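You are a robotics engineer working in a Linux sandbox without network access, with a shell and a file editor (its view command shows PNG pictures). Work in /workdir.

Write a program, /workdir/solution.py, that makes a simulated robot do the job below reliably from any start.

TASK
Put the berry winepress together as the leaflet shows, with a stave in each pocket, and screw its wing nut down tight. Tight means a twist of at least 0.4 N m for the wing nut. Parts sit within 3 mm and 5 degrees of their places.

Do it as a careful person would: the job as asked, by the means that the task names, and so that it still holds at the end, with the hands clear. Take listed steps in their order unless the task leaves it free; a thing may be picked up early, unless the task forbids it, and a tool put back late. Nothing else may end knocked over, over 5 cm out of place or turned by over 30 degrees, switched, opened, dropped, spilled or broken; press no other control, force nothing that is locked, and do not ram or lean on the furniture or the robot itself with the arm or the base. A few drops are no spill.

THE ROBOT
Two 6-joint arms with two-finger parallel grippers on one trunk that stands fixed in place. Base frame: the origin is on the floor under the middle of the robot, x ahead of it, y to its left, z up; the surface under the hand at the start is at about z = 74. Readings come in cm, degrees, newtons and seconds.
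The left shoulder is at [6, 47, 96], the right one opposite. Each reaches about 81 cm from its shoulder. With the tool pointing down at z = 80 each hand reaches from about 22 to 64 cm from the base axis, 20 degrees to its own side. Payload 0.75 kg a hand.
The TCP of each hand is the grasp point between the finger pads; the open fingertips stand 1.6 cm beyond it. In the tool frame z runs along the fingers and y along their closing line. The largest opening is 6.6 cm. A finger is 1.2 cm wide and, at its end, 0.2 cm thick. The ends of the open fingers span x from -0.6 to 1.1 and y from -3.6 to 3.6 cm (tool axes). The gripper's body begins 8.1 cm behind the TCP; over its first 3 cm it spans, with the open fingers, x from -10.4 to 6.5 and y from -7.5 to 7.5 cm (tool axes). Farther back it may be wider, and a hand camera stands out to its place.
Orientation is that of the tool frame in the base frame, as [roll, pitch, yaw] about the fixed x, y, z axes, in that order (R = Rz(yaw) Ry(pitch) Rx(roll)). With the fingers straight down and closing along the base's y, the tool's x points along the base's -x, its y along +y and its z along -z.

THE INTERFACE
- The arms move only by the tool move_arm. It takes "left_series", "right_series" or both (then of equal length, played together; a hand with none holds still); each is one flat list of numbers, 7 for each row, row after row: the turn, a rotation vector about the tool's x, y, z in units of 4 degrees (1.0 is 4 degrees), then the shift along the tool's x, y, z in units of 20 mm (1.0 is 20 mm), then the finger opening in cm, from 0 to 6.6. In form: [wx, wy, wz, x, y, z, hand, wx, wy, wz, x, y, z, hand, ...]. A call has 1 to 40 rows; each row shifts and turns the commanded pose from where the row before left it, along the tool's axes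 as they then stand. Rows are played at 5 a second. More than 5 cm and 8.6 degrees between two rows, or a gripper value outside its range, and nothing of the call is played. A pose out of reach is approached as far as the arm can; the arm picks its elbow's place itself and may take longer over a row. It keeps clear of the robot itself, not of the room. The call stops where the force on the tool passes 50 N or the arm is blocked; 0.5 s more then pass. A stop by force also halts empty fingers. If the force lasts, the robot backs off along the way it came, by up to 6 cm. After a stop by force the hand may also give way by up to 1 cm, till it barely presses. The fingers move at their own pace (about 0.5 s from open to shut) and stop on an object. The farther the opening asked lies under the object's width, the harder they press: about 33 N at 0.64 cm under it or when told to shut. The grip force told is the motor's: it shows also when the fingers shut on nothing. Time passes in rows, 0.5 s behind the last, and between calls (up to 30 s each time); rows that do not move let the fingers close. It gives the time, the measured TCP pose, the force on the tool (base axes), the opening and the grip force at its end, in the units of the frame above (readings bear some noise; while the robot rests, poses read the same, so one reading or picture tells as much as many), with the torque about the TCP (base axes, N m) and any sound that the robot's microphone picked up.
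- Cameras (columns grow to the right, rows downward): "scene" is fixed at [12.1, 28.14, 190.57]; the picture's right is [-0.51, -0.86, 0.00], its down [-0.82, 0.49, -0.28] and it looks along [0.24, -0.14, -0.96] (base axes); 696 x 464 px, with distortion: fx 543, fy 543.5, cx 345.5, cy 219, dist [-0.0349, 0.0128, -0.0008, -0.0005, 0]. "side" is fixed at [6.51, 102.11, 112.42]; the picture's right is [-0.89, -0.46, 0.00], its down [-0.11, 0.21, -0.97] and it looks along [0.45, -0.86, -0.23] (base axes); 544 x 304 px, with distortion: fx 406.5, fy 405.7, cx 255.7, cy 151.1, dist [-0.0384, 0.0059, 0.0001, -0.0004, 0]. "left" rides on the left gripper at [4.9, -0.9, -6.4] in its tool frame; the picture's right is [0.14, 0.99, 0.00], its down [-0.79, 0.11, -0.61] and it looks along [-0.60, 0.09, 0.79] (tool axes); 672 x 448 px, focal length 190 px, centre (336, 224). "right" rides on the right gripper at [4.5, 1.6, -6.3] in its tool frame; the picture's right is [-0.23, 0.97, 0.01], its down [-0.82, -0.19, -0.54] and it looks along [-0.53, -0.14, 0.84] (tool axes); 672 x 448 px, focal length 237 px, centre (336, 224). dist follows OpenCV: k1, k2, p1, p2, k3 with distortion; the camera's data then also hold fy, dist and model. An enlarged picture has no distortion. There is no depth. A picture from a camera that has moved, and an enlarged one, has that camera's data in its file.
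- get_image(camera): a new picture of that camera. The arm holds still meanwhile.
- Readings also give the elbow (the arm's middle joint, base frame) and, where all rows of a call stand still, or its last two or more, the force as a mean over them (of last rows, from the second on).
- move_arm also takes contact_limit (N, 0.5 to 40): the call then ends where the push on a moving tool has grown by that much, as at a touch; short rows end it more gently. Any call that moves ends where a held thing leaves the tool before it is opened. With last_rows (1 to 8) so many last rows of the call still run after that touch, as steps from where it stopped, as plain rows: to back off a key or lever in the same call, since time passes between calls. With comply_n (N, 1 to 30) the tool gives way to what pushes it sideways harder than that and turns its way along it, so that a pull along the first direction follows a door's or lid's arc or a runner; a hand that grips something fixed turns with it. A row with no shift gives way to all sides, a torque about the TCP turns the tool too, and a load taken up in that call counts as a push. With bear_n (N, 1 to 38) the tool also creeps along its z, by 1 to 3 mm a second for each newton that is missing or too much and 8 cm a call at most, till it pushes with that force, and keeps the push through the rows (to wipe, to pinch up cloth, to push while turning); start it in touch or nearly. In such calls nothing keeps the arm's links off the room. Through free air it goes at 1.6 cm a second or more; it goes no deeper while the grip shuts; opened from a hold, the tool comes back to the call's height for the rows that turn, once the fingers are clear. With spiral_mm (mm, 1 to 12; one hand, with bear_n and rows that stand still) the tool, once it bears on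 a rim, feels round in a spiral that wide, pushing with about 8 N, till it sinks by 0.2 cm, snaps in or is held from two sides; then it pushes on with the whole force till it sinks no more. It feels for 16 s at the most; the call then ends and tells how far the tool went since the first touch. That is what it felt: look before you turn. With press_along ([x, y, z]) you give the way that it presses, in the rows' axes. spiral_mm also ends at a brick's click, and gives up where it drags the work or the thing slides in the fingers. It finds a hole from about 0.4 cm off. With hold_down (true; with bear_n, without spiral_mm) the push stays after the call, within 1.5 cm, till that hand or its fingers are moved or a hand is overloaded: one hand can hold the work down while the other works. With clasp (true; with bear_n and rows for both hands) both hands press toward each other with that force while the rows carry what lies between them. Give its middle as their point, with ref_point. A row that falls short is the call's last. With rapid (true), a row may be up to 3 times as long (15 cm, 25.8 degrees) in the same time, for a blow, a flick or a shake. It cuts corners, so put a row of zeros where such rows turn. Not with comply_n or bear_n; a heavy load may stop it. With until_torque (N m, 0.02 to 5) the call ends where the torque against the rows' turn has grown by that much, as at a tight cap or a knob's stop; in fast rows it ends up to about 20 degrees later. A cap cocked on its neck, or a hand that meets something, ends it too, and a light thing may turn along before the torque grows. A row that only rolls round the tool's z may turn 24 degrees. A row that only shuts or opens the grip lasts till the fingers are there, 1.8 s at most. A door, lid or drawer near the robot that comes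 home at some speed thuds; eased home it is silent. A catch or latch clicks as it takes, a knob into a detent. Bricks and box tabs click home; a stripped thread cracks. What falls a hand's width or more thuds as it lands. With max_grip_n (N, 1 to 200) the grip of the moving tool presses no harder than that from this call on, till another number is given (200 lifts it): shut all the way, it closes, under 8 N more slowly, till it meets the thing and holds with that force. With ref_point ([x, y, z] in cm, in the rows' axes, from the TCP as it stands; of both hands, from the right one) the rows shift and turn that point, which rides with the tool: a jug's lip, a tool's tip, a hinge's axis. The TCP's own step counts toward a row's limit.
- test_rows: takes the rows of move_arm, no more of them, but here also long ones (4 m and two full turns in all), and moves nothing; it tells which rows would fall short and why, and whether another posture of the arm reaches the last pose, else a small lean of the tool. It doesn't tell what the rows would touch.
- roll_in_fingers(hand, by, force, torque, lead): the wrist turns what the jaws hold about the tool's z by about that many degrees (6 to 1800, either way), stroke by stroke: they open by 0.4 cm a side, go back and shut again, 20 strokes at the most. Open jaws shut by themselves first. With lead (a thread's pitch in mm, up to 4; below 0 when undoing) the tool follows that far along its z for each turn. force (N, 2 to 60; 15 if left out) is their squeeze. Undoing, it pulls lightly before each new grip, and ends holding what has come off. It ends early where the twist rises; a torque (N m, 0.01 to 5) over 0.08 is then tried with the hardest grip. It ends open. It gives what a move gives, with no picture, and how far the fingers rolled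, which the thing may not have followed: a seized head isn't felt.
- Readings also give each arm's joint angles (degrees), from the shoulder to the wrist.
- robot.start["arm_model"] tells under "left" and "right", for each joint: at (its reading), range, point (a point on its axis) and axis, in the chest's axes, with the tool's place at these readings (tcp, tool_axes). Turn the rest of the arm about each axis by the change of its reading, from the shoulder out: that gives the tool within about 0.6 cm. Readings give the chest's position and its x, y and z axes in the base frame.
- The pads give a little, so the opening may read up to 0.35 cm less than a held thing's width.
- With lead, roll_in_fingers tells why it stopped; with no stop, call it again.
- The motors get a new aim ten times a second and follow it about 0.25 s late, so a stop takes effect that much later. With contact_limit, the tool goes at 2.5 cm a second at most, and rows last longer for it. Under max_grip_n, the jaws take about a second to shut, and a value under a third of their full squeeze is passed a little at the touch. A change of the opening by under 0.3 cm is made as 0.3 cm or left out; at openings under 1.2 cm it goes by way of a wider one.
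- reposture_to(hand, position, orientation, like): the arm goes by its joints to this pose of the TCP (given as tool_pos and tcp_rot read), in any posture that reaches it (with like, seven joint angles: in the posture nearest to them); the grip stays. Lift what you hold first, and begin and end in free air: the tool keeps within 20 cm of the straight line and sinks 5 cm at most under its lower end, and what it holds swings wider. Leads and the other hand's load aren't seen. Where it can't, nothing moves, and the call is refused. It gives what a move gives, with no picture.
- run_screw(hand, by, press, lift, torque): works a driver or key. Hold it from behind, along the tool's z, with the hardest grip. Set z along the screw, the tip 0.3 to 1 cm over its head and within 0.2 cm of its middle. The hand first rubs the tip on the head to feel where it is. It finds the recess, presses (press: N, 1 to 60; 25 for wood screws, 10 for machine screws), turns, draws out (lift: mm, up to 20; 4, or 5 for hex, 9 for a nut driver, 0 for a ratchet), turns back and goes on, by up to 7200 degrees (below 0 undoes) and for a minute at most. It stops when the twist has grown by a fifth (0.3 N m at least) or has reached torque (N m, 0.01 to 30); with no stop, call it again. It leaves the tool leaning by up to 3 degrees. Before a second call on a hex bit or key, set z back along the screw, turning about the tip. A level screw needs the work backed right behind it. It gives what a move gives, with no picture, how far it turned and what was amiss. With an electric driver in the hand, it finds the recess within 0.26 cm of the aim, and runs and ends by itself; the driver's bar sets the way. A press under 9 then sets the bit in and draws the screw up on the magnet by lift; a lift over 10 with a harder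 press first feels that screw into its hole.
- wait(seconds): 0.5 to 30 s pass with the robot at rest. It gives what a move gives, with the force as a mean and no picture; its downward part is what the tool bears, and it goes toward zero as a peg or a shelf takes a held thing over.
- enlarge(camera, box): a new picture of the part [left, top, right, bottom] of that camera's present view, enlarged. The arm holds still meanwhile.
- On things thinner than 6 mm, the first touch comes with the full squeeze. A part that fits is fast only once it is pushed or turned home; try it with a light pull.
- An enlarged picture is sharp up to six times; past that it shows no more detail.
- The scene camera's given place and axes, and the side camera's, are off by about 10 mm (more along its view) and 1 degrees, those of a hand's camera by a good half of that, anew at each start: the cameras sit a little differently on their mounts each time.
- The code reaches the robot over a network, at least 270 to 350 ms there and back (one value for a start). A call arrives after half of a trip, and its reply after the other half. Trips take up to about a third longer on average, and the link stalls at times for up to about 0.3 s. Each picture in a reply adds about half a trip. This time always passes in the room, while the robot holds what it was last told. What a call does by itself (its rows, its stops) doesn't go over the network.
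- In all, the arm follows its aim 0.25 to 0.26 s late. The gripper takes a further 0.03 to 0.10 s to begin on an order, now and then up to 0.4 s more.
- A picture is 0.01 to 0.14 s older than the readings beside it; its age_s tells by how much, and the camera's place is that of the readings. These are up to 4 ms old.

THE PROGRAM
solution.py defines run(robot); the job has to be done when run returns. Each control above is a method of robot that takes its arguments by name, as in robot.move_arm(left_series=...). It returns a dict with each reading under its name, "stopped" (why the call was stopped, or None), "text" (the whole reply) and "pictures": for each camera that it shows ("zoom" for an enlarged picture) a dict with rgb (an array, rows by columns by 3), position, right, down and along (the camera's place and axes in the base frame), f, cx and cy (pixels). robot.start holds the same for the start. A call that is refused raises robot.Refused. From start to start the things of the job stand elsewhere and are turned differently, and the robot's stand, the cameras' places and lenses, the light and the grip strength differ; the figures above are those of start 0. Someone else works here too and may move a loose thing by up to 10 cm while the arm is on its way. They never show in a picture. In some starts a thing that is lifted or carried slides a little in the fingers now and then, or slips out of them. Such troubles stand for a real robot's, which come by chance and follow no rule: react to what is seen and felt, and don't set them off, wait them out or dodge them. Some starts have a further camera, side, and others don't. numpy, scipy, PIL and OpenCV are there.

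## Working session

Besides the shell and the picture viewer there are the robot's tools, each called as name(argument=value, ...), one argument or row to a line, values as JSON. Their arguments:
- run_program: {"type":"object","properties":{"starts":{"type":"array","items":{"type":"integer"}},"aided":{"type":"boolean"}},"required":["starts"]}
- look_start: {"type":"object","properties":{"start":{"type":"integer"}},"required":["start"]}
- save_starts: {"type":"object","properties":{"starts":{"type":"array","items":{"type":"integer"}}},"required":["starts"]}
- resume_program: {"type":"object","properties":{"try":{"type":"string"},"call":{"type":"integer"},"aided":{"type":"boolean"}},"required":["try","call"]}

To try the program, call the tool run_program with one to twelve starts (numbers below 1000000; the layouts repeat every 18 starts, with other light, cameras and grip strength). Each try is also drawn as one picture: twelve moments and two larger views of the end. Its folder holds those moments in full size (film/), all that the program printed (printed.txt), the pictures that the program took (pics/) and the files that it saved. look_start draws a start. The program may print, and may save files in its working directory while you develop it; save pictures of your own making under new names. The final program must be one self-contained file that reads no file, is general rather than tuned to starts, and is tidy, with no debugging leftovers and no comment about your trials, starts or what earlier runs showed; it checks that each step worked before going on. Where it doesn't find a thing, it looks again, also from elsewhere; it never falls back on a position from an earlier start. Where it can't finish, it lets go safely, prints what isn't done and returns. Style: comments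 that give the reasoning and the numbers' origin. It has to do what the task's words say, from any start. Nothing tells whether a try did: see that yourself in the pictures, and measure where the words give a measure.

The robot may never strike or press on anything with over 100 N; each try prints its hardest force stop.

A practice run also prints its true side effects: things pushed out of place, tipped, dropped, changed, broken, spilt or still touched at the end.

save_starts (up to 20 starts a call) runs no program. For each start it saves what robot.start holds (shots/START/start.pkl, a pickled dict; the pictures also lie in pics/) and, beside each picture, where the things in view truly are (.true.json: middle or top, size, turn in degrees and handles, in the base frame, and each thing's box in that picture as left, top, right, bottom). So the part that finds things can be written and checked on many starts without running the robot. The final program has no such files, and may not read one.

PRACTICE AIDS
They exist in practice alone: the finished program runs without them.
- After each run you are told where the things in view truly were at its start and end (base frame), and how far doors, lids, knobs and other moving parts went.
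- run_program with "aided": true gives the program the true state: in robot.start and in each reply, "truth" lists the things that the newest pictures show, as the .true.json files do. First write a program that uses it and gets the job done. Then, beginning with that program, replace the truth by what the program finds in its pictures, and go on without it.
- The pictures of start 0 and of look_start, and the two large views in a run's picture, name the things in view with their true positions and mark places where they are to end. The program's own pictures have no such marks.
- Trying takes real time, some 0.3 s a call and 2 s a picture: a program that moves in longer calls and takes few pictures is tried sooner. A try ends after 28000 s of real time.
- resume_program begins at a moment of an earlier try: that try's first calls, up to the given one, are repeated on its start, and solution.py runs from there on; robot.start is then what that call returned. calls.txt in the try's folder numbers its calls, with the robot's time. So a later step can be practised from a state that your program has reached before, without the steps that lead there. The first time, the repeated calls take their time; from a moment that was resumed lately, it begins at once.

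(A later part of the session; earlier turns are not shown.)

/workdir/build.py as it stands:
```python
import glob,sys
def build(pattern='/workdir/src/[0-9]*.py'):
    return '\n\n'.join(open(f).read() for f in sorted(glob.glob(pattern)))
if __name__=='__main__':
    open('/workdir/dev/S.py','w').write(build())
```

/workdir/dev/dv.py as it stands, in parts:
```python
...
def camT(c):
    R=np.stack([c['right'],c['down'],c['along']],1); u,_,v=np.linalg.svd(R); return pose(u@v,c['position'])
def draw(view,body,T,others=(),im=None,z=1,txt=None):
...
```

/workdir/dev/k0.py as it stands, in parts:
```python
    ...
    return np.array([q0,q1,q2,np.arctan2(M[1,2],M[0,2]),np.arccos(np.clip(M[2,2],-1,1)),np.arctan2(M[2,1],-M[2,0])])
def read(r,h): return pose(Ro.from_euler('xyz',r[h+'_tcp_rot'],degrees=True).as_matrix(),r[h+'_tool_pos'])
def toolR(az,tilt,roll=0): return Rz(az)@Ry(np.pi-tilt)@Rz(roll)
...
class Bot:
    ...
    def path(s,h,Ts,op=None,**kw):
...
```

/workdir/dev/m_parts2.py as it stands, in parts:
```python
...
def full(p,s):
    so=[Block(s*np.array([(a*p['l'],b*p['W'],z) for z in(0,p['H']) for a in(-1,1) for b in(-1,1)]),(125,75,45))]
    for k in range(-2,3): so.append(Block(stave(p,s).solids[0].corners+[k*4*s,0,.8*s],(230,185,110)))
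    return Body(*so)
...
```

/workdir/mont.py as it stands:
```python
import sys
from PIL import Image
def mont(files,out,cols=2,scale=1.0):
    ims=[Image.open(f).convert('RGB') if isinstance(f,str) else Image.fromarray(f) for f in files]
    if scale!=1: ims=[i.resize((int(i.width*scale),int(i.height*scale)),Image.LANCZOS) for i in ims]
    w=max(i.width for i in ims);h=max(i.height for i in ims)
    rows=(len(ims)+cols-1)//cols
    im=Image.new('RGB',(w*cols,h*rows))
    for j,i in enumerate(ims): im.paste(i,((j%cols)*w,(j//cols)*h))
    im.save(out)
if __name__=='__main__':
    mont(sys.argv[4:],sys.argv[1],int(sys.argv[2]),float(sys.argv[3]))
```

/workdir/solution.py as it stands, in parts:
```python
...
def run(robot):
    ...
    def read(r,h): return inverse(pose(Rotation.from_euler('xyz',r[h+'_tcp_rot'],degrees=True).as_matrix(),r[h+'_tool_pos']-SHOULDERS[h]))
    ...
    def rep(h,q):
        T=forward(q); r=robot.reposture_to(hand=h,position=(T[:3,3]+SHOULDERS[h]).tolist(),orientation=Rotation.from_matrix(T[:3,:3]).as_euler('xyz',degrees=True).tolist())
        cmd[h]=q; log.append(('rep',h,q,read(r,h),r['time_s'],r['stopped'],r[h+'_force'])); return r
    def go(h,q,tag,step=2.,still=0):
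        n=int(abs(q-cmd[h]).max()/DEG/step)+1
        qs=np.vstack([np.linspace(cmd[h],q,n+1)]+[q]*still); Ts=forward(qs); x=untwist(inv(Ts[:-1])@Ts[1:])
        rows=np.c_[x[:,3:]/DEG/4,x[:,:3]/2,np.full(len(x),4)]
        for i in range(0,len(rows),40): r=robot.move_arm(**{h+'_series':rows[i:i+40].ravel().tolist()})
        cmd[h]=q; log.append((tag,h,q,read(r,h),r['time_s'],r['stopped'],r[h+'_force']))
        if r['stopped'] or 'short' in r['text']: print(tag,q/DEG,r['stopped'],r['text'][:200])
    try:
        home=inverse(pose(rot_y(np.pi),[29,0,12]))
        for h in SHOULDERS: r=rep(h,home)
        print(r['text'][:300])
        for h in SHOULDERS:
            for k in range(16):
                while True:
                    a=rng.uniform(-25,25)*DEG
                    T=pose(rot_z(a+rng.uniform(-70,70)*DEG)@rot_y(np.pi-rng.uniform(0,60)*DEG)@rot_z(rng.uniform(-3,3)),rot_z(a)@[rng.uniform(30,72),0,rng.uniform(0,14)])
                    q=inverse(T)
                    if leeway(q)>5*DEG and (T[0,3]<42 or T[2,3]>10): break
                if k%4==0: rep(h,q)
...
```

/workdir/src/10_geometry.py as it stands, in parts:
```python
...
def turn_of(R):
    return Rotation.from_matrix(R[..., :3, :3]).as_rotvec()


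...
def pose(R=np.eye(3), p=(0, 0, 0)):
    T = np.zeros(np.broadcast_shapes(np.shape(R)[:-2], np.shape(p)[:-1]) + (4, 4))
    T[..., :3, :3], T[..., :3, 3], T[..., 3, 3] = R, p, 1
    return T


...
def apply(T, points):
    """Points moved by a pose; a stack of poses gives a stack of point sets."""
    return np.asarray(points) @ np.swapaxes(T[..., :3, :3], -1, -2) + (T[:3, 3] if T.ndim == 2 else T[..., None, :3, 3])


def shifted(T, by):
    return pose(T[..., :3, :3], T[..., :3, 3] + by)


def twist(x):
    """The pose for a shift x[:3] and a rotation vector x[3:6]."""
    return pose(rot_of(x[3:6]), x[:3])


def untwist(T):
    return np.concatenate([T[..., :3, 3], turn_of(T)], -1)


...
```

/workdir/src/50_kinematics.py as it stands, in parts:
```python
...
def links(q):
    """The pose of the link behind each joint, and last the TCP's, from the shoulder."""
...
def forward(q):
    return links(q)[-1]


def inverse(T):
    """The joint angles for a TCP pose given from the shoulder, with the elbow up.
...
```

```bash
cd /workdir && cat > dev/m_fric.py <<'E'
from dv import *
AX=(2,1,1,2,1,2)
def feats(q):
    L=links(q); pts=[(2,L[2][:3,3]),(3,L[3][:3,3]),(6,apply(L[6],[0,0,-10.])),(6,None)]
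    F=np.zeros((6,4))
    for j in range(6):
        a=L[j][:3,AX[j]]; o=L[j][:3,3]
        for k,(n,p) in enumerate(pts):
            if j<n: F[j,k]=a@np.cross(p-o if p is not None else L[6][:3,0],UP)
    return F
if __name__=='__main__':
  for st in (1,2,4):
    log=pickle.load(open(f'/workdir/runs/007_start{st}/log.pkl','rb'))
    for h in SHOULDERS:
        L=[e for e in log if e[1]==h]; R=[]
        for i,e in enumerate(L):
            if e[0]=='still': R.append((np.sign(L[i-1][2]-L[i-2][2]),(e[2]-e[3])/DEG,feats(e[3]),(e[3]-L[i-1][3])/DEG,abs(L[i-1][3]-L[i-2][3])/DEG))
        S,Ld,F,cr,mv=(np.array(x) for x in zip(*R))
        print(st,h,'creep',(cr*S).mean(0),abs(cr).max(0))
        for j in range(6):
            cols=[[],[0,1,2],[1,2],[2,3],[2,3],[3]][j]; ok=mv[:,j]>.3
            A=np.c_[np.ones(len(S)),S[:,j],F[:,j,cols]/100]
            if 0<j<5: A=np.c_[A,S[:,j]*abs(F[:,j,2])/100]
            c=np.linalg.lstsq(A[ok],Ld[ok,j],rcond=None)[0]; print('   ',j,c,'rms %.3f'%(A@c-Ld[:,j])[ok].std())
        if st==1 and h=='left':
            for i,e in enumerate(L):
                if e[0]=='reach' or i<10: print(e[0],e[2]/DEG,(e[2]-e[3])/DEG,e[6])
E
cd dev; python m_fric.py
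```

```text
1 left creep [0.04 0.03 0.04 0.05 0.05 0.07] [0.14 0.16 0.17 0.21 0.25 0.32]
    0 [-0.02  0.1 ] rms 0.166
    1 [ 0.19  0.16  0.01 -2.05  5.11  2.29] rms 0.123
    2 [ 0.48  0.12  4.37 -1.4   0.77] rms 0.210
    3 [-0.03 -0.03  5.64 -4.21  3.77] rms 0.178
    4 [-0.03  0.2  -0.38  0.36  1.39] rms 0.206
    5 [ 0.01  0.05 -3.36] rms 0.241
rep [  0.   -13.12 100.4    0.    92.72   0.  ] [-0.1  -1.73 -0.01 -0.    0.44 -0.1 ] [12.9, -0.7, 4.6]
rep [ -2.28  13.54  84.9  -39.34  46.79 -83.9 ] [-0.13 -0.06 -1.01 -0.29 -0.2  -0.38] [-14.8, 1.8, -2.7]
a [  0.22  11.04  87.4  -41.84  49.29 -86.4 ] [ 0.26 -2.48  0.07 -0.5   0.12  0.07] [18.1, -0.7, 0.3]
still [  0.22  11.04  87.4  -41.84  49.29 -86.4 ] [ 0.26 -2.44  0.05 -0.51  0.1   0.08] [18.5, -0.8, 0.1]
a [ -4.78  16.04  82.4  -36.84  44.29 -81.4 ] [-0.16 -0.25 -0.63 -0.13 -0.38  0.2 ] [-12.9, 1.2, -1.2]
still [ -4.78  16.04  82.4  -36.84  44.29 -81.4 ] [-0.17 -0.3  -0.51 -0.02 -0.31 -0.12] [-11.6, 1.3, -0.7]
small [ -4.93  16.19  82.25 -36.69  44.14 -81.25] [-0.28 -0.19 -0.78  0.14 -0.25  0.05] [-12.5, 1.2, -1.1]
small [ -5.08  16.34  82.1  -36.54  43.99 -81.1 ] [-0.1  -0.07 -0.93 -0.29  0.11  0.25] [-13.1, 2.3, -0.6]
small [ -5.23  16.49  81.95 -36.39  43.84 -80.95] [-0.25 -0.24 -0.8  -0.06 -0.28  0.06] [-16.5, 1.3, -3.5]
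far [ -13.55    0.49  108.99   43.25   72.62 -137.2 ] [-0.25 -2.12  0.27  0.6   0.35 -0.23] [14.3, -2.5, -0.7]
reach [ 0.  47.5 45.   0.  60.   0. ] [-0.01 -0.63 -0.28  0.4  -0.49 -0.3 ] [-28.8, -0.8, -2.3]
reach [ 0.  52.5 35.   0.  60.   0. ] [ 0.02 -0.86  0.13  0.39 -0.87 -0.26] [-30.4, -0.4, -2.9]
reach [ 0. 55. 30.  0. 60.  0.] [ 0.05 -1.22  0.62  0.1  -0.6  -0.17] [4.0, 0.2, 3.6]
reach [ 0. 57. 26.  0. 60.  0.] [ 0.   -0.97  0.19  0.08 -0.52 -0.28] [7.5, 0.6, 4.9]
reach [ 0. 59. 22.  0. 60.  0.] [-0.01 -1.68  1.69  0.26 -1.51 -0.29] [-21.5, -0.6, -2.0]
reach [ 0. 61. 18.  0. 60.  0.] [ 0.02 -1.41 -0.81  0.24 -0.09 -0.26] [10.7, 0.0, 1.8]
reach [ 0. 59. 22.  0. 60.  0.] [ 0.01 -3.17 -0.35  0.24 -0.08 -0.27] [1.3, -0.7, -5.5]
reach [ 0. 57. 26.  0. 60.  0.] [ 0.01 -3.1  -0.8   0.12  0.6  -0.22] [28.6, 1.9, -3.3]
reach [ 0. 55. 30.  0. 60.  0.] [ 0.04 -4.04  1.26  0.21 -0.82 -0.24] [36.4, -0.1, -1.1]
reach [ 0.  52.5 35.   0.  60.   0. ] [ 0.01 -3.13 -0.55  0.4   0.28 -0.28] [24.4, -0.5, -3.1]
1 right creep [0.04 0.08 0.04 0.09 0.07 0.05] [0.24 0.28 0.25 0.48 0.35 0.55]
    0 [0.04 0.17] rms 0.124
    1 [ 1.35  0.32 -5.06  8.71 -1.39  1.38] rms 0.141
    2 [ 1.11 -0.64  4.52  0.66  3.11] rms 0.214
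    3 [ 0.01  0.11  5.92 -6.27  0.52] rms 0.165
    4 [ 0.04  0.11  3.14 -2.    1.03] rms 0.190
    5 [0.03 0.19 4.22] rms 0.224
2 left creep [0.04 0.04 0.05 0.05 0.08 0.07] [0.24 0.15 0.36 0.27 0.27 0.35]
    0 [-0.04  0.11] rms 0.171
    1 [0.04 0.46 0.6  0.97 1.74 1.13] rms 0.191
    2 [-0.3  -0.06 -2.08  2.27  1.64] rms 0.185
    3 [ -0.02  -0.01   4.13 -17.     3.27] rms 0.174
    4 [0.02 0.14 1.1  6.44 0.52] rms 0.151
    5 [-0.07  0.11 10.03] rms 0.294
2 right creep [0.04 0.03 0.05 0.06 0.05 0.04] [0.13 0.18 0.22 0.27 0.26 0.27]
    0 [-0.    0.19] rms 0.182
    1 [ 0.68  0.22 -1.41  1.45  3.19  1.66] rms 0.167
    2 [-1.24  0.59 -1.65 -0.87 -0.49] rms 0.239
    3 [ -0.04   0.16   3.87 -10.61  -0.63] rms 0.188
    4 [ 0.03  0.2   1.81  0.62 -2.64] rms 0.160
    5 [0.02 0.15 5.31] rms 0.249
4 left creep [0.04 0.05 0.04 0.05 0.06 0.04] [0.13 0.26 0.3  0.48 0.49 0.38]
    0 [-0.03  0.13] rms 0.119
    1 [-0.17  0.31  2.2   1.2   0.73  1.79] rms 0.152
    2 [-0.61  0.58 -0.93 -0.03 -0.54] rms 0.221
    3 [ -0.04   0.09   5.34 -10.53   1.91] rms 0.159
    4 [ -0.07   0.13   2.23 -15.15   1.96] rms 0.178
    5 [-0.04  0.09  7.18] rms 0.269
4 right creep [0.04 0.04 0.06 0.04 0.03 0.02] [0.21 0.16 0.27 0.32 0.28 0.3 ]
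    0 [-0.01  0.13] rms 0.137
    1 [ 2.47  0.24 -6.55  5.19  5.33  1.87] rms 0.107
    2 [-0.9   0.65 -0.39 -1.22 -0.9 ] rms 0.230
    3 [ -0.04   0.01   5.36 -11.89   4.55] rms 0.251
    4 [0.01 0.15 2.72 5.06 0.75] rms 0.207
    5 [0.04 0.11 3.63] rms 0.312
```

```bash
cd /workdir/dev && cat > /tmp/t.py <<'E'
import sys; sys.path.insert(0,'/workdir/dev')
from dv import *
np.set_printoptions(precision=3)
L=pickle.load(open('/workdir/runs/006_start2/log.pkl','rb'))
SG={'left':np.array([-1,1,1,-1,1,-1]),'right':np.ones(6)}
for h in SHOULDERS:
    A=[];B=[];C=[]
    for e in L:
        if e['kind']=='pic' and e['cam']==h:
            r=e['r']; Tr=pose(Rotation.from_euler('xyz',r[h+'_tcp_rot'],degrees=True).as_matrix(),r[h+'_tool_pos'])
            q=np.array(r[h+'_joint angles'])[[0,1,3,4,5,6]]*SG[h]*DEG; Tq=shifted(forward(q),SHOULDERS[h])
            A.append(inv(Tr)@camT(e['pic'])); B.append(inv(Tq)@camT(e['pic'])); C.append(untwist(inv(Tq)@Tr))
    k=[1,1,1,1/DEG,1/DEG,1/DEG]
    for X in(A,B): X=np.array(X); print(h,(untwist(X@inv(X[0]))*k).std(0))
    print((np.array(C)*k).mean(0),(np.array(C)*k).std(0))
print(repr(e['pic']['right'].tolist()),e['pic']['position'].tolist())
E
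python /tmp/t.py; sed -n 5,12p /workdir/runs/007_start1/calls.txt | cut -c1-300
```

```text
left [0.041 0.031 0.054 0.046 0.055 0.042]
left [0.047 0.055 0.048 0.055 0.066 0.076]
[ 0.02   0.002 -0.031 -0.011 -0.031 -0.047] [0.032 0.037 0.043 0.057 0.053 0.06 ]
right [0.033 0.023 0.044 0.074 0.066 0.056]
right [0.039 0.041 0.054 0.075 0.069 0.068]
[ 0.021  0.003 -0.034  0.003 -0.028  0.057] [0.032 0.034 0.03  0.052 0.048 0.056]
[0.7348, 0.6783, 0.0] [55.07, -13.92, 226.79]
5 7.2 s move_arm
6 9.2 s move_arm
7 10.6 s move_arm
8 11.6 s move_arm
9 12.6 s move_arm
10 13.5 s move_arm
11 22.3 s move_arm
12 23.7 s move_arm
```

```bash
cd /workdir && python - <<'E'
s=open('solution.py').read()
i=s.index("        print(r['text'][:300])"); j=s.index("    finally")
s=s[:i]+'''        h='left'
        q=np.array([-10,25,70,20,60,10])*DEG; rep(h,q)
        for i in range(5): go(h,cmd[h],'zero')
        for d in (1,-1):
            for i in range(30): go(h,cmd[h]+d*.1*DEG*np.array([1,2,1,1,1,1]),'all')
        for i in range(20): go(h,cmd[h]+.1*DEG*np.eye(6)[0],'j1')
        for i in range(20): go(h,cmd[h]+.01*DEG*np.eye(6)[0],'tiny')
        for i in range(30): go(h,inverse(shifted(forward(cmd[h]),-.1*UP)),'down')
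        for i in range(15): go(h,inverse(shifted(forward(cmd[h]),-.5*UP)),'down5',.1)
        for i in range(20): go(h,cmd[h]-.5*DEG,'all5',.1)
'''+s[j:]
s=s.replace("r['stopped'],r[h+'_force'])","r['stopped'],r[h+'_force'],r[h+'_ft_torque'],r[h+'_joint angles'])")
open('solution.py','w').write(s)
E
python -c "import matplotlib; print(matplotlib.__version__)"
```

```text
Traceback (most recent call last):
  File "<string>", line 1, in <module>
    import matplotlib; print(matplotlib.__version__)
    ^^^^^^^^^^^^^^^^^
ModuleNotFoundError: No module named 'matplotlib'
```

run_program(
  starts=[1],
  aided=true,
)

```text
start 1: the program ran to its end; ended at 215 s after 173 calls; force stops 0; side effects: none; picture: runs/008_start1/film.png
truly, at the start (base frame, cm): stave middle [37.8, 27.4, 78.8], turned 85.0 degrees; stave middle [37.5, 23.6, 78.8], turned 85.0 degrees; stave middle [37.2, 19.7, 78.8], turned -97.0 degrees; stave middle [36.8, 15.9, 78.8], turned 85.0 degrees; stave middle [36.5, 12.1, 78.8], turned 85.0 degrees; stave middle [44.5, -25.7, 78.8], turned 62.0 degrees; stave middle [42.7, -29.1, 78.8], turned 62.0 degrees; stave middle [40.9, -32.5, 78.8], turned 62.0 degrees; stave middle [39.2, -35.9, 78.8], turned 62.0 degrees; stave middle [37.4, -39.3, 78.8], turned -116.0 degrees; drain disc middle [54.4, 26.0, 75.1], turned 180.0 degrees; pressing plate middle [36.9, 3.3, 75.9], turned 47.0 degrees; spacer block middle [34.7, -52.1, 75.5], turned -76.0 degrees; thrust collar middle [54.0, -24.8, 74.8], turned -112.0 degrees; hoop middle [58.4, 7.2, 75.9], turned 90.0 degrees; wing nut middle [61.8, -48.5, 75.8], turned -71.0 degrees
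truly, at the end (base frame, cm): stave middle [37.8, 27.4, 78.8], turned 85.0 degrees; stave middle [37.5, 23.6, 78.8], turned 85.0 degrees; stave middle [37.2, 19.7, 78.8], turned -97.0 degrees; stave middle [36.8, 15.9, 78.8], turned 85.0 degrees; stave middle [36.5, 12.1, 78.8], turned 85.0 degrees; stave middle [44.5, -25.7, 78.8], turned 62.0 degrees; stave middle [42.7, -29.1, 78.8], turned 62.0 degrees; stave middle [40.9, -32.5, 78.8], turned 62.0 degrees; stave middle [39.2, -35.9, 78.8], turned 62.0 degrees; stave middle [37.4, -39.3, 78.8], turned -116.0 degrees; drain disc middle [54.4, 26.0, 75.1], turned 180.0 degrees; pressing plate middle [36.9, 3.3, 75.9], turned 47.0 degrees; spacer block middle [34.7, -52.1, 75.5], turned -76.0 degrees; thrust collar middle [54.0, -24.8, 74.8], turned -112.0 degrees; hoop middle [58.4, 7.2, 75.9], turned 90.0 degrees; wing nut middle [61.8, -48.5, 75.8], turned -71.0 degrees
```

```bash
cd /workdir/dev && cat >> dv.py <<'E'
def plot(series,size=(1200,170),title=''):
    W,H=size; im=np.full((H,W,3),255,np.uint8); S=[np.asarray(s,float) for s in series]
    lo=min(s.min() for s in S); hi=max(s.max() for s in S)+1e-9
    for s,c in zip(S,[(200,0,0),(0,0,220),(0,150,0),(200,120,0),(120,0,160),(0,0,0)]):
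        p=np.c_[np.linspace(10,W-10,len(s)),H-8-(s-lo)/(hi-lo)*(H-16)].astype(np.int32); cv2.polylines(im,[p],False,c,1,cv2.LINE_AA)
        for x in p: cv2.circle(im,tuple(int(v) for v in x),2,c,-1)
    cv2.putText(im,'%s %.2f..%.2f'%(title,lo,hi),(5,14),0,.45,(0,0,0),1); im[-1]=0
    return im
E
cat > /tmp/t.py <<'E'
import sys; sys.path.insert(0,'/workdir/dev')
from dv import *
L=pickle.load(open('/workdir/runs/008_start1/log.pkl','rb'))[2:]
c=np.array([e[2] for e in L])/DEG; m=np.array([e[3] for e in L])/DEG; j=np.array([e[8] for e in L])[:,[0,1,3,4,5,6]]*[-1,1,1,-1,1,-1]
mont([x for k in range(6) for x in (plot([c[:106,k],m[:106,k],j[:106,k]],(700,170),str(k)),plot([(c-m)[:,k]],(800,170),'lead'))],'/tmp/a.png',2,1)
E
python /tmp/t.py
```

```text
(no output)
```

View /tmp/a.png

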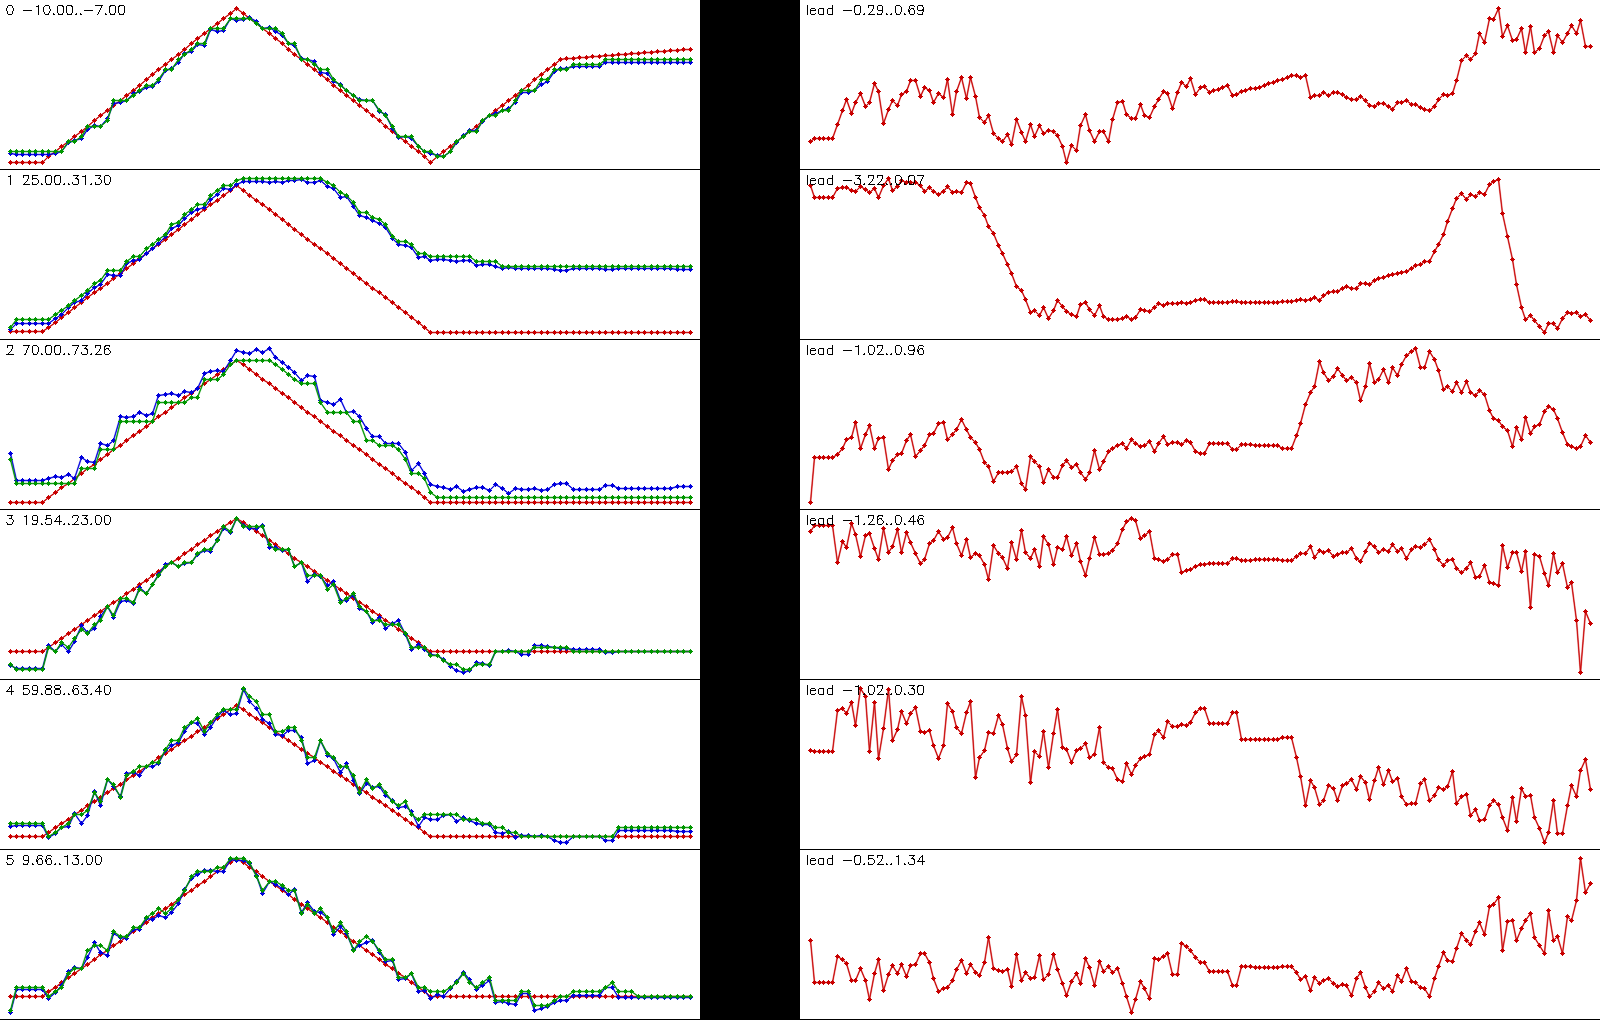

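```bash
cd /workdir/dev && cat > /tmp/t.py <<'E'
import sys; sys.path.insert(0,'/workdir/dev')
from dv import *
L=pickle.load(open('/workdir/runs/008_start1/log.pkl','rb'))[2:]
m=np.array([e[3] for e in L])/DEG
def eul(T,a,b): return pose(Rotation.from_euler('xyz',Rotation.from_matrix(T[:3,:3]).as_euler('xyz',degrees=True).round(a),degrees=True).as_matrix(),T[:3,3].round(b))
def sim(f,g=lambda T:T):
    T=forward(L[0][2]); out=[L[0][2]]
    for a,b in zip(L,L[1:]):
        step=.1 if b[0][-1]=='5' else 2
        n=int(abs(b[2]-a[2]).max()/DEG/step)+1; Ts=forward(np.linspace(a[2],b[2],n+1))
        for x in untwist(inv(Ts[:-1])@Ts[1:]): T=g(T@twist(f(x)))
        out.append(inverse(T))
    return np.array(out)/DEG-m
u=np.array([2,2,2,4*DEG,4*DEG,4*DEG]); v=np.array([1,1,1,DEG*10,DEG*10,DEG*10])
H=[sim(lambda x:x),sim(lambda x:(x/u).round(2)*u),sim(lambda x:x,lambda T:eul(T,1,2))]
mont([plot([h[:,k] for h in H],(1400,150),'lead') for k in range(6)],'/tmp/a.png',1,1)
for i in (105,135,150,170): print(L[i][0],untwist(inv(forward(L[i][3]))@forward(L[i][2]))/[1,1,1,DEG,DEG,DEG],L[i][6],L[i][7])
E
python /tmp/t.py
```

```text
tiny [-0.67  1.3  -2.36 -1.05 -2.61 -1.05] [3.9, -0.4, -5.6] [-0.11, -0.25, -0.08]
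down [-0.18  0.49 -1.1  -0.55 -1.34 -0.47] [10.8, -2.4, 3.7] [-0.02, 0.31, 0.12]
down5 [ 0.06  0.51  0.2  -0.01 -0.38  0.08] [2.4, -0.9, 5.5] [0.03, 0.3, 0.12]
all5 [-2.43  0.86 -2.51 -0.09 -3.63 -0.31] [7.2, -2.1, -5.9] [0.02, 0.13, -0.02]
```

View /tmp/a.png

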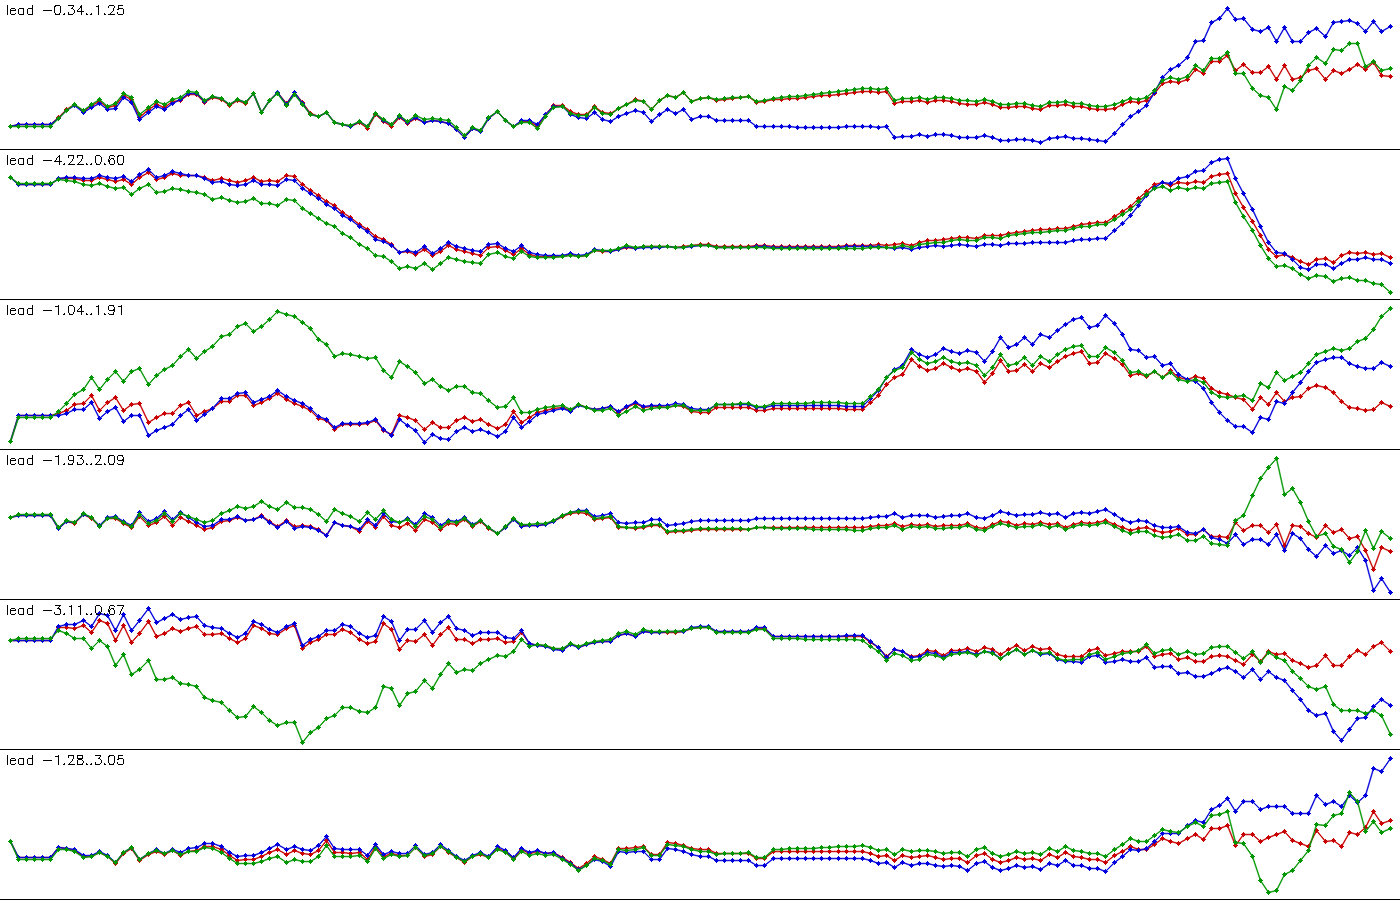

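```bash
cd /workdir && cat > solution.py <<'E'
import sys; sys.path.insert(0,'/workdir/dev')
from dv import *
def run(robot):
    h='left'; log=[]
    def read(r): return pose(Rotation.from_euler('xyz',r[h+'_tcp_rot'],degrees=True).as_matrix(),r[h+'_tool_pos'])
    def rep(): return robot.reposture_to(hand=h,position=[45,47,100],orientation=[180,0,180])
    def mv(row,n): return read(robot.move_arm(left_series=(list(row)+[4])*n))
    try:
        for v in (.003,.007,.012,.018,.025,.04,.06):
            rep(); A=mv([0,0,0,0,.3,0],2)
            for i in range(2): B=mv([0,0,0,0,v,0],40)
            log.append(('y',v,untwist(inv(A)@B)/[1,1,1,DEG,DEG,DEG],160*v))
        for v in (.003,.007,.012,.018,.04):
            rep(); A=mv([0,0,.3,0,0,0],2)
            for i in range(2): B=mv([0,0,v,0,0,0],40)
            log.append(('wz',v,untwist(inv(A)@B)/[1,1,1,DEG,DEG,DEG],320*v))
        for v,n in ((.02,1),(.05,1),(.1,1),(.2,1),(.5,1),(.05,4),(.025,8)):
            rep(); A=mv([0,0,0,0,.3,0],2); X=[]
            for i in range(20): X.append(untwist(inv(A)@mv([0,0,0,0,v,0],n))/[1,1,1,DEG,DEG,DEG]-[0,2*v*n*(i+1),0,0,0,0])
            log.append(('walk',(v,n),np.array(X)))
    finally: pickle.dump(log,open('log.pkl','wb'))
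E
```

```text
(no output)
```

run_program(
  starts=[1],
  aided=true,
)

```text
start 1: the program ran to its end; ended at 434 s after 202 calls; force stops 0; side effects: none; picture: runs/009_start1/film.png
truly, at the start (base frame, cm): stave middle [37.8, 27.4, 78.8], turned 85.0 degrees; stave middle [37.5, 23.6, 78.8], turned 85.0 degrees; stave middle [37.2, 19.7, 78.8], turned -97.0 degrees; stave middle [36.8, 15.9, 78.8], turned 85.0 degrees; stave middle [36.5, 12.1, 78.8], turned 85.0 degrees; stave middle [44.5, -25.7, 78.8], turned 62.0 degrees; stave middle [42.7, -29.1, 78.8], turned 62.0 degrees; stave middle [40.9, -32.5, 78.8], turned 62.0 degrees; stave middle [39.2, -35.9, 78.8], turned 62.0 degrees; stave middle [37.4, -39.3, 78.8], turned -116.0 degrees; drain disc middle [54.4, 26.0, 75.1], turned 180.0 degrees; pressing plate middle [36.9, 3.3, 75.9], turned 47.0 degrees; spacer block middle [34.7, -52.1, 75.5], turned -76.0 degrees; thrust collar middle [54.0, -24.8, 74.8], turned -112.0 degrees; hoop middle [58.4, 7.2, 75.9], turned 90.0 degrees; wing nut middle [61.8, -48.5, 75.8], turned -71.0 degrees
truly, at the end (base frame, cm): stave middle [37.8, 27.4, 78.8], turned 85.0 degrees; stave middle [37.5, 23.6, 78.8], turned 85.0 degrees; stave middle [37.2, 19.7, 78.8], turned -97.0 degrees; stave middle [36.8, 15.9, 78.8], turned 85.0 degrees; stave middle [36.5, 12.1, 78.8], turned 85.0 degrees; stave middle [44.5, -25.7, 78.8], turned 62.0 degrees; stave middle [42.7, -29.1, 78.8], turned 62.0 degrees; stave middle [40.9, -32.5, 78.8], turned 62.0 degrees; stave middle [39.2, -35.9, 78.8], turned 62.0 degrees; stave middle [37.4, -39.3, 78.8], turned -116.0 degrees; drain disc middle [54.4, 26.0, 75.1], turned 180.0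 degrees; pressing plate middle [36.9, 3.3, 75.9], turned 47.0 degrees; spacer block middle [34.7, -52.1, 75.5], turned -76.0 degrees; thrust collar middle [54.0, -24.8, 74.8], turned -112.0 degrees; hoop middle [58.4, 7.2, 75.9], turned 90.0 degrees; wing nut middle [61.8, -48.5, 75.8], turned -71.0 degrees
```

```bash
cd /workdir/dev && cat > /tmp/t.py <<'E'
import sys; sys.path.insert(0,'/workdir/dev')
from dv import *
np.set_printoptions(precision=3)
L=pickle.load(open('/workdir/runs/009_start1/log.pkl','rb'))
for e in L:
    if e[0]!='walk': print(*e)
    else: print(e[1],'step sd',np.diff(e[2],axis=0).std(0),'sd',e[2].std(0),'end',e[2][-1])
E
python /tmp/t.py
```

```text
y 0.003 [-0.11   0.87  -0.002  0.1   -0.1    0.   ] 0.48
y 0.007 [ 0.06   0.84  -0.011 -0.    -0.    -0.   ] 1.12
y 0.012 [ 0.02   1.58   0.028 -0.001  0.     0.1  ] 1.92
y 0.018 [ 0.041  3.13  -0.055  0.099 -0.1    0.1  ] 2.88
y 0.025 [ 0.24   4.01  -0.024  0.099  0.     0.1  ] 4.0
y 0.04 [ 0.242  6.33  -0.157  0.2   -0.2    0.001] 6.4
y 0.06 [ 0.353  9.469 -0.507  0.3   -0.8    0.003] 9.6
wz 0.003 [ 0.046 -0.052  0.052 -0.031  0.     0.799] 0.96
wz 0.007 [-0.068  0.043 -0.013 -0.084 -0.196  2.199] 2.24
wz 0.012 [ 0.018 -0.091 -0.019  0.028 -0.093  4.197] 3.84
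wz 0.018 [ 0.    -0.03  -0.03  -0.121 -0.076  5.396] 5.76
wz 0.04 [ 0.021  0.019 -0.009 -0.089 -0.009 12.991] 12.8
(0.02, 1) step sd [0.012 0.04  0.013 0.022 0.    0.   ] sd [0.013 0.031 0.012 0.03  0.    0.   ] end [ 0.051  0.04   0.012  0.1   -0.    -0.   ]
(0.05, 1) step sd [0.018 0.043 0.012 0.022 0.    0.   ] sd [0.036 0.044 0.008 0.043 0.    0.   ] end [ 0.113 -0.05   0.014  0.1   -0.    -0.   ]
(0.1, 1) step sd [0.032 0.049 0.048 0.055 0.069 0.046] sd [0.057 0.045 0.117 0.071 0.12  0.03 ] end [ 0.131 -0.01  -0.375  0.2   -0.4    0.001]
(0.2, 1) step sd [0.031 0.048 0.05  0.031 0.064 0.032] sd [0.096 0.047 0.347 0.066 0.477 0.022] end [ 0.38  -0.029 -0.963  0.2   -1.4   -0.   ]
(0.5, 1) step sd [0.062 0.053 0.102 0.058 0.158 0.046] sd [0.081 0.064 0.357 0.081 0.582 0.03 ] end [ 0.223 -0.169 -0.748  0.4   -1.4    0.002]
(0.05, 4) step sd [0.039 0.041 0.076 0.044 0.125 0.065] sd [0.084 0.04  0.335 0.09  0.553 0.04 ] end [ 0.266  0.011 -0.996  0.2   -1.7   -0.   ]
(0.025, 8) step sd [0.039 0.048 0.065 0.044 0.118 0.033] sd [0.112 0.044 0.32  0.091 0.525 0.022] end [ 0.353 -0.109 -0.963  0.2   -1.6   -0.   ]
```

```bash
cd /workdir/dev && cat > /tmp/t.py <<'E'
import sys; sys.path.insert(0,'/workdir/dev')
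from m_fric import *
np.set_printoptions(precision=3)
L=pickle.load(open('/workdir/runs/008_start1/log.pkl','rb'))[2:]
X=np.array([untwist(inv(forward(e[2]))@forward(e[3]))/[1,1,1,DEG,DEG,DEG] for e in L])
print(np.diff(X[10:35],axis=0).std(0)/1.41, np.diff(X[50:65],axis=0).std(0)/1.41)
print(np.corrcoef(np.diff(X[10:35],axis=0).T).round(1))
R=[]
for st in (1,2,4):
    log=pickle.load(open(f'/workdir/runs/007_start{st}/log.pkl','rb'))
    for h in SHOULDERS:
        L=[e for e in log if e[1]==h]
        for i,e in enumerate(L):
            if e[0]=='still': R.append((np.sign(L[i-1][2]-L[i-2][2]),(e[2]-e[3])/DEG,feats(e[3]),abs(L[i-1][3]-L[i-2][3])/DEG,e[3]))
S,Ld,F,mv,Q=(np.array(x) for x in zip(*R)); E=[]
for j in range(6):
    A=np.c_[S[:,j],F[:,j,2]/100,S[:,j]*abs(F[:,j,2])/100] if 0<j<5 else S[:,j:j+1]
    if j==1: A=np.c_[A,F[:,j,0]/100,S[:,j]*F[:,j,0]/100]
    c=np.linalg.lstsq(A,Ld[:,j],rcond=None)[0]; e=A@c-Ld[:,j]; E.append(e); print('   ',j,c,'rms %.3f'%e.std(),(e*S[:,j]).reshape(6,-1).mean(1),e.reshape(6,-1).mean(1))
E=np.array(E).T*DEG; print((forward(Q+E)-forward(Q))[:,:3,3].std(0), turn_of(inv(forward(Q))@forward(Q+E)).std(0)/DEG)
E
python /tmp/t.py
```

```text
[0.059 0.058 0.064 0.094 0.184 0.082] [0.053 0.039 0.078 0.109 0.183 0.094]
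[[ 1.  -0.1  0.8  0.2  0.9 -0.1]
 [-0.1  1.  -0.4 -0.1 -0.3 -0.5]
 [ 0.8 -0.4  1.   0.2  0.8 -0.1]
 [ 0.2 -0.1  0.2  1.   0.3 -0.1]
 [ 0.9 -0.3  0.8  0.3  1.   0. ]
 [-0.1 -0.5 -0.1 -0.1  0.   1. ]]
    0 [0.138] rms 0.157 [ 0.042 -0.03   0.026 -0.051  0.008  0.006] [ 0.016 -0.042  0.044  0.004  0.029  0.008]
    1 [ 0.445  2.437  1.209  1.054 -0.529] rms 0.179 [-0.079  0.06   0.025  0.081 -0.037 -0.049] [ 0.026 -0.061  0.027 -0.034  0.024  0.015]
    2 [0.151 1.263 0.756] rms 0.234 [ 0.035  0.04  -0.064 -0.029 -0.018  0.035] [-0.055  0.042  0.024  0.072 -0.062 -0.01 ]
    3 [0.066 4.95  2.058] rms 0.210 [ 0.029 -0.013  0.029 -0.035 -0.016  0.006] [ 0.024 -0.016  0.007  0.022  0.024  0.022]
    4 [ 0.165  1.996 -0.102] rms 0.196 [-0.053  0.027  0.013  0.034 -0.008 -0.013] [ 0.01  -0.012 -0.024 -0.038  0.068  0.005]
    5 [0.118] rms 0.274 [ 0.064 -0.074  0.005 -0.035  0.028  0.013] [-0.007 -0.028  0.068 -0.02   0.035 -0.036]
[0.079 0.079 0.108] [0.156 0.145 0.148]
```

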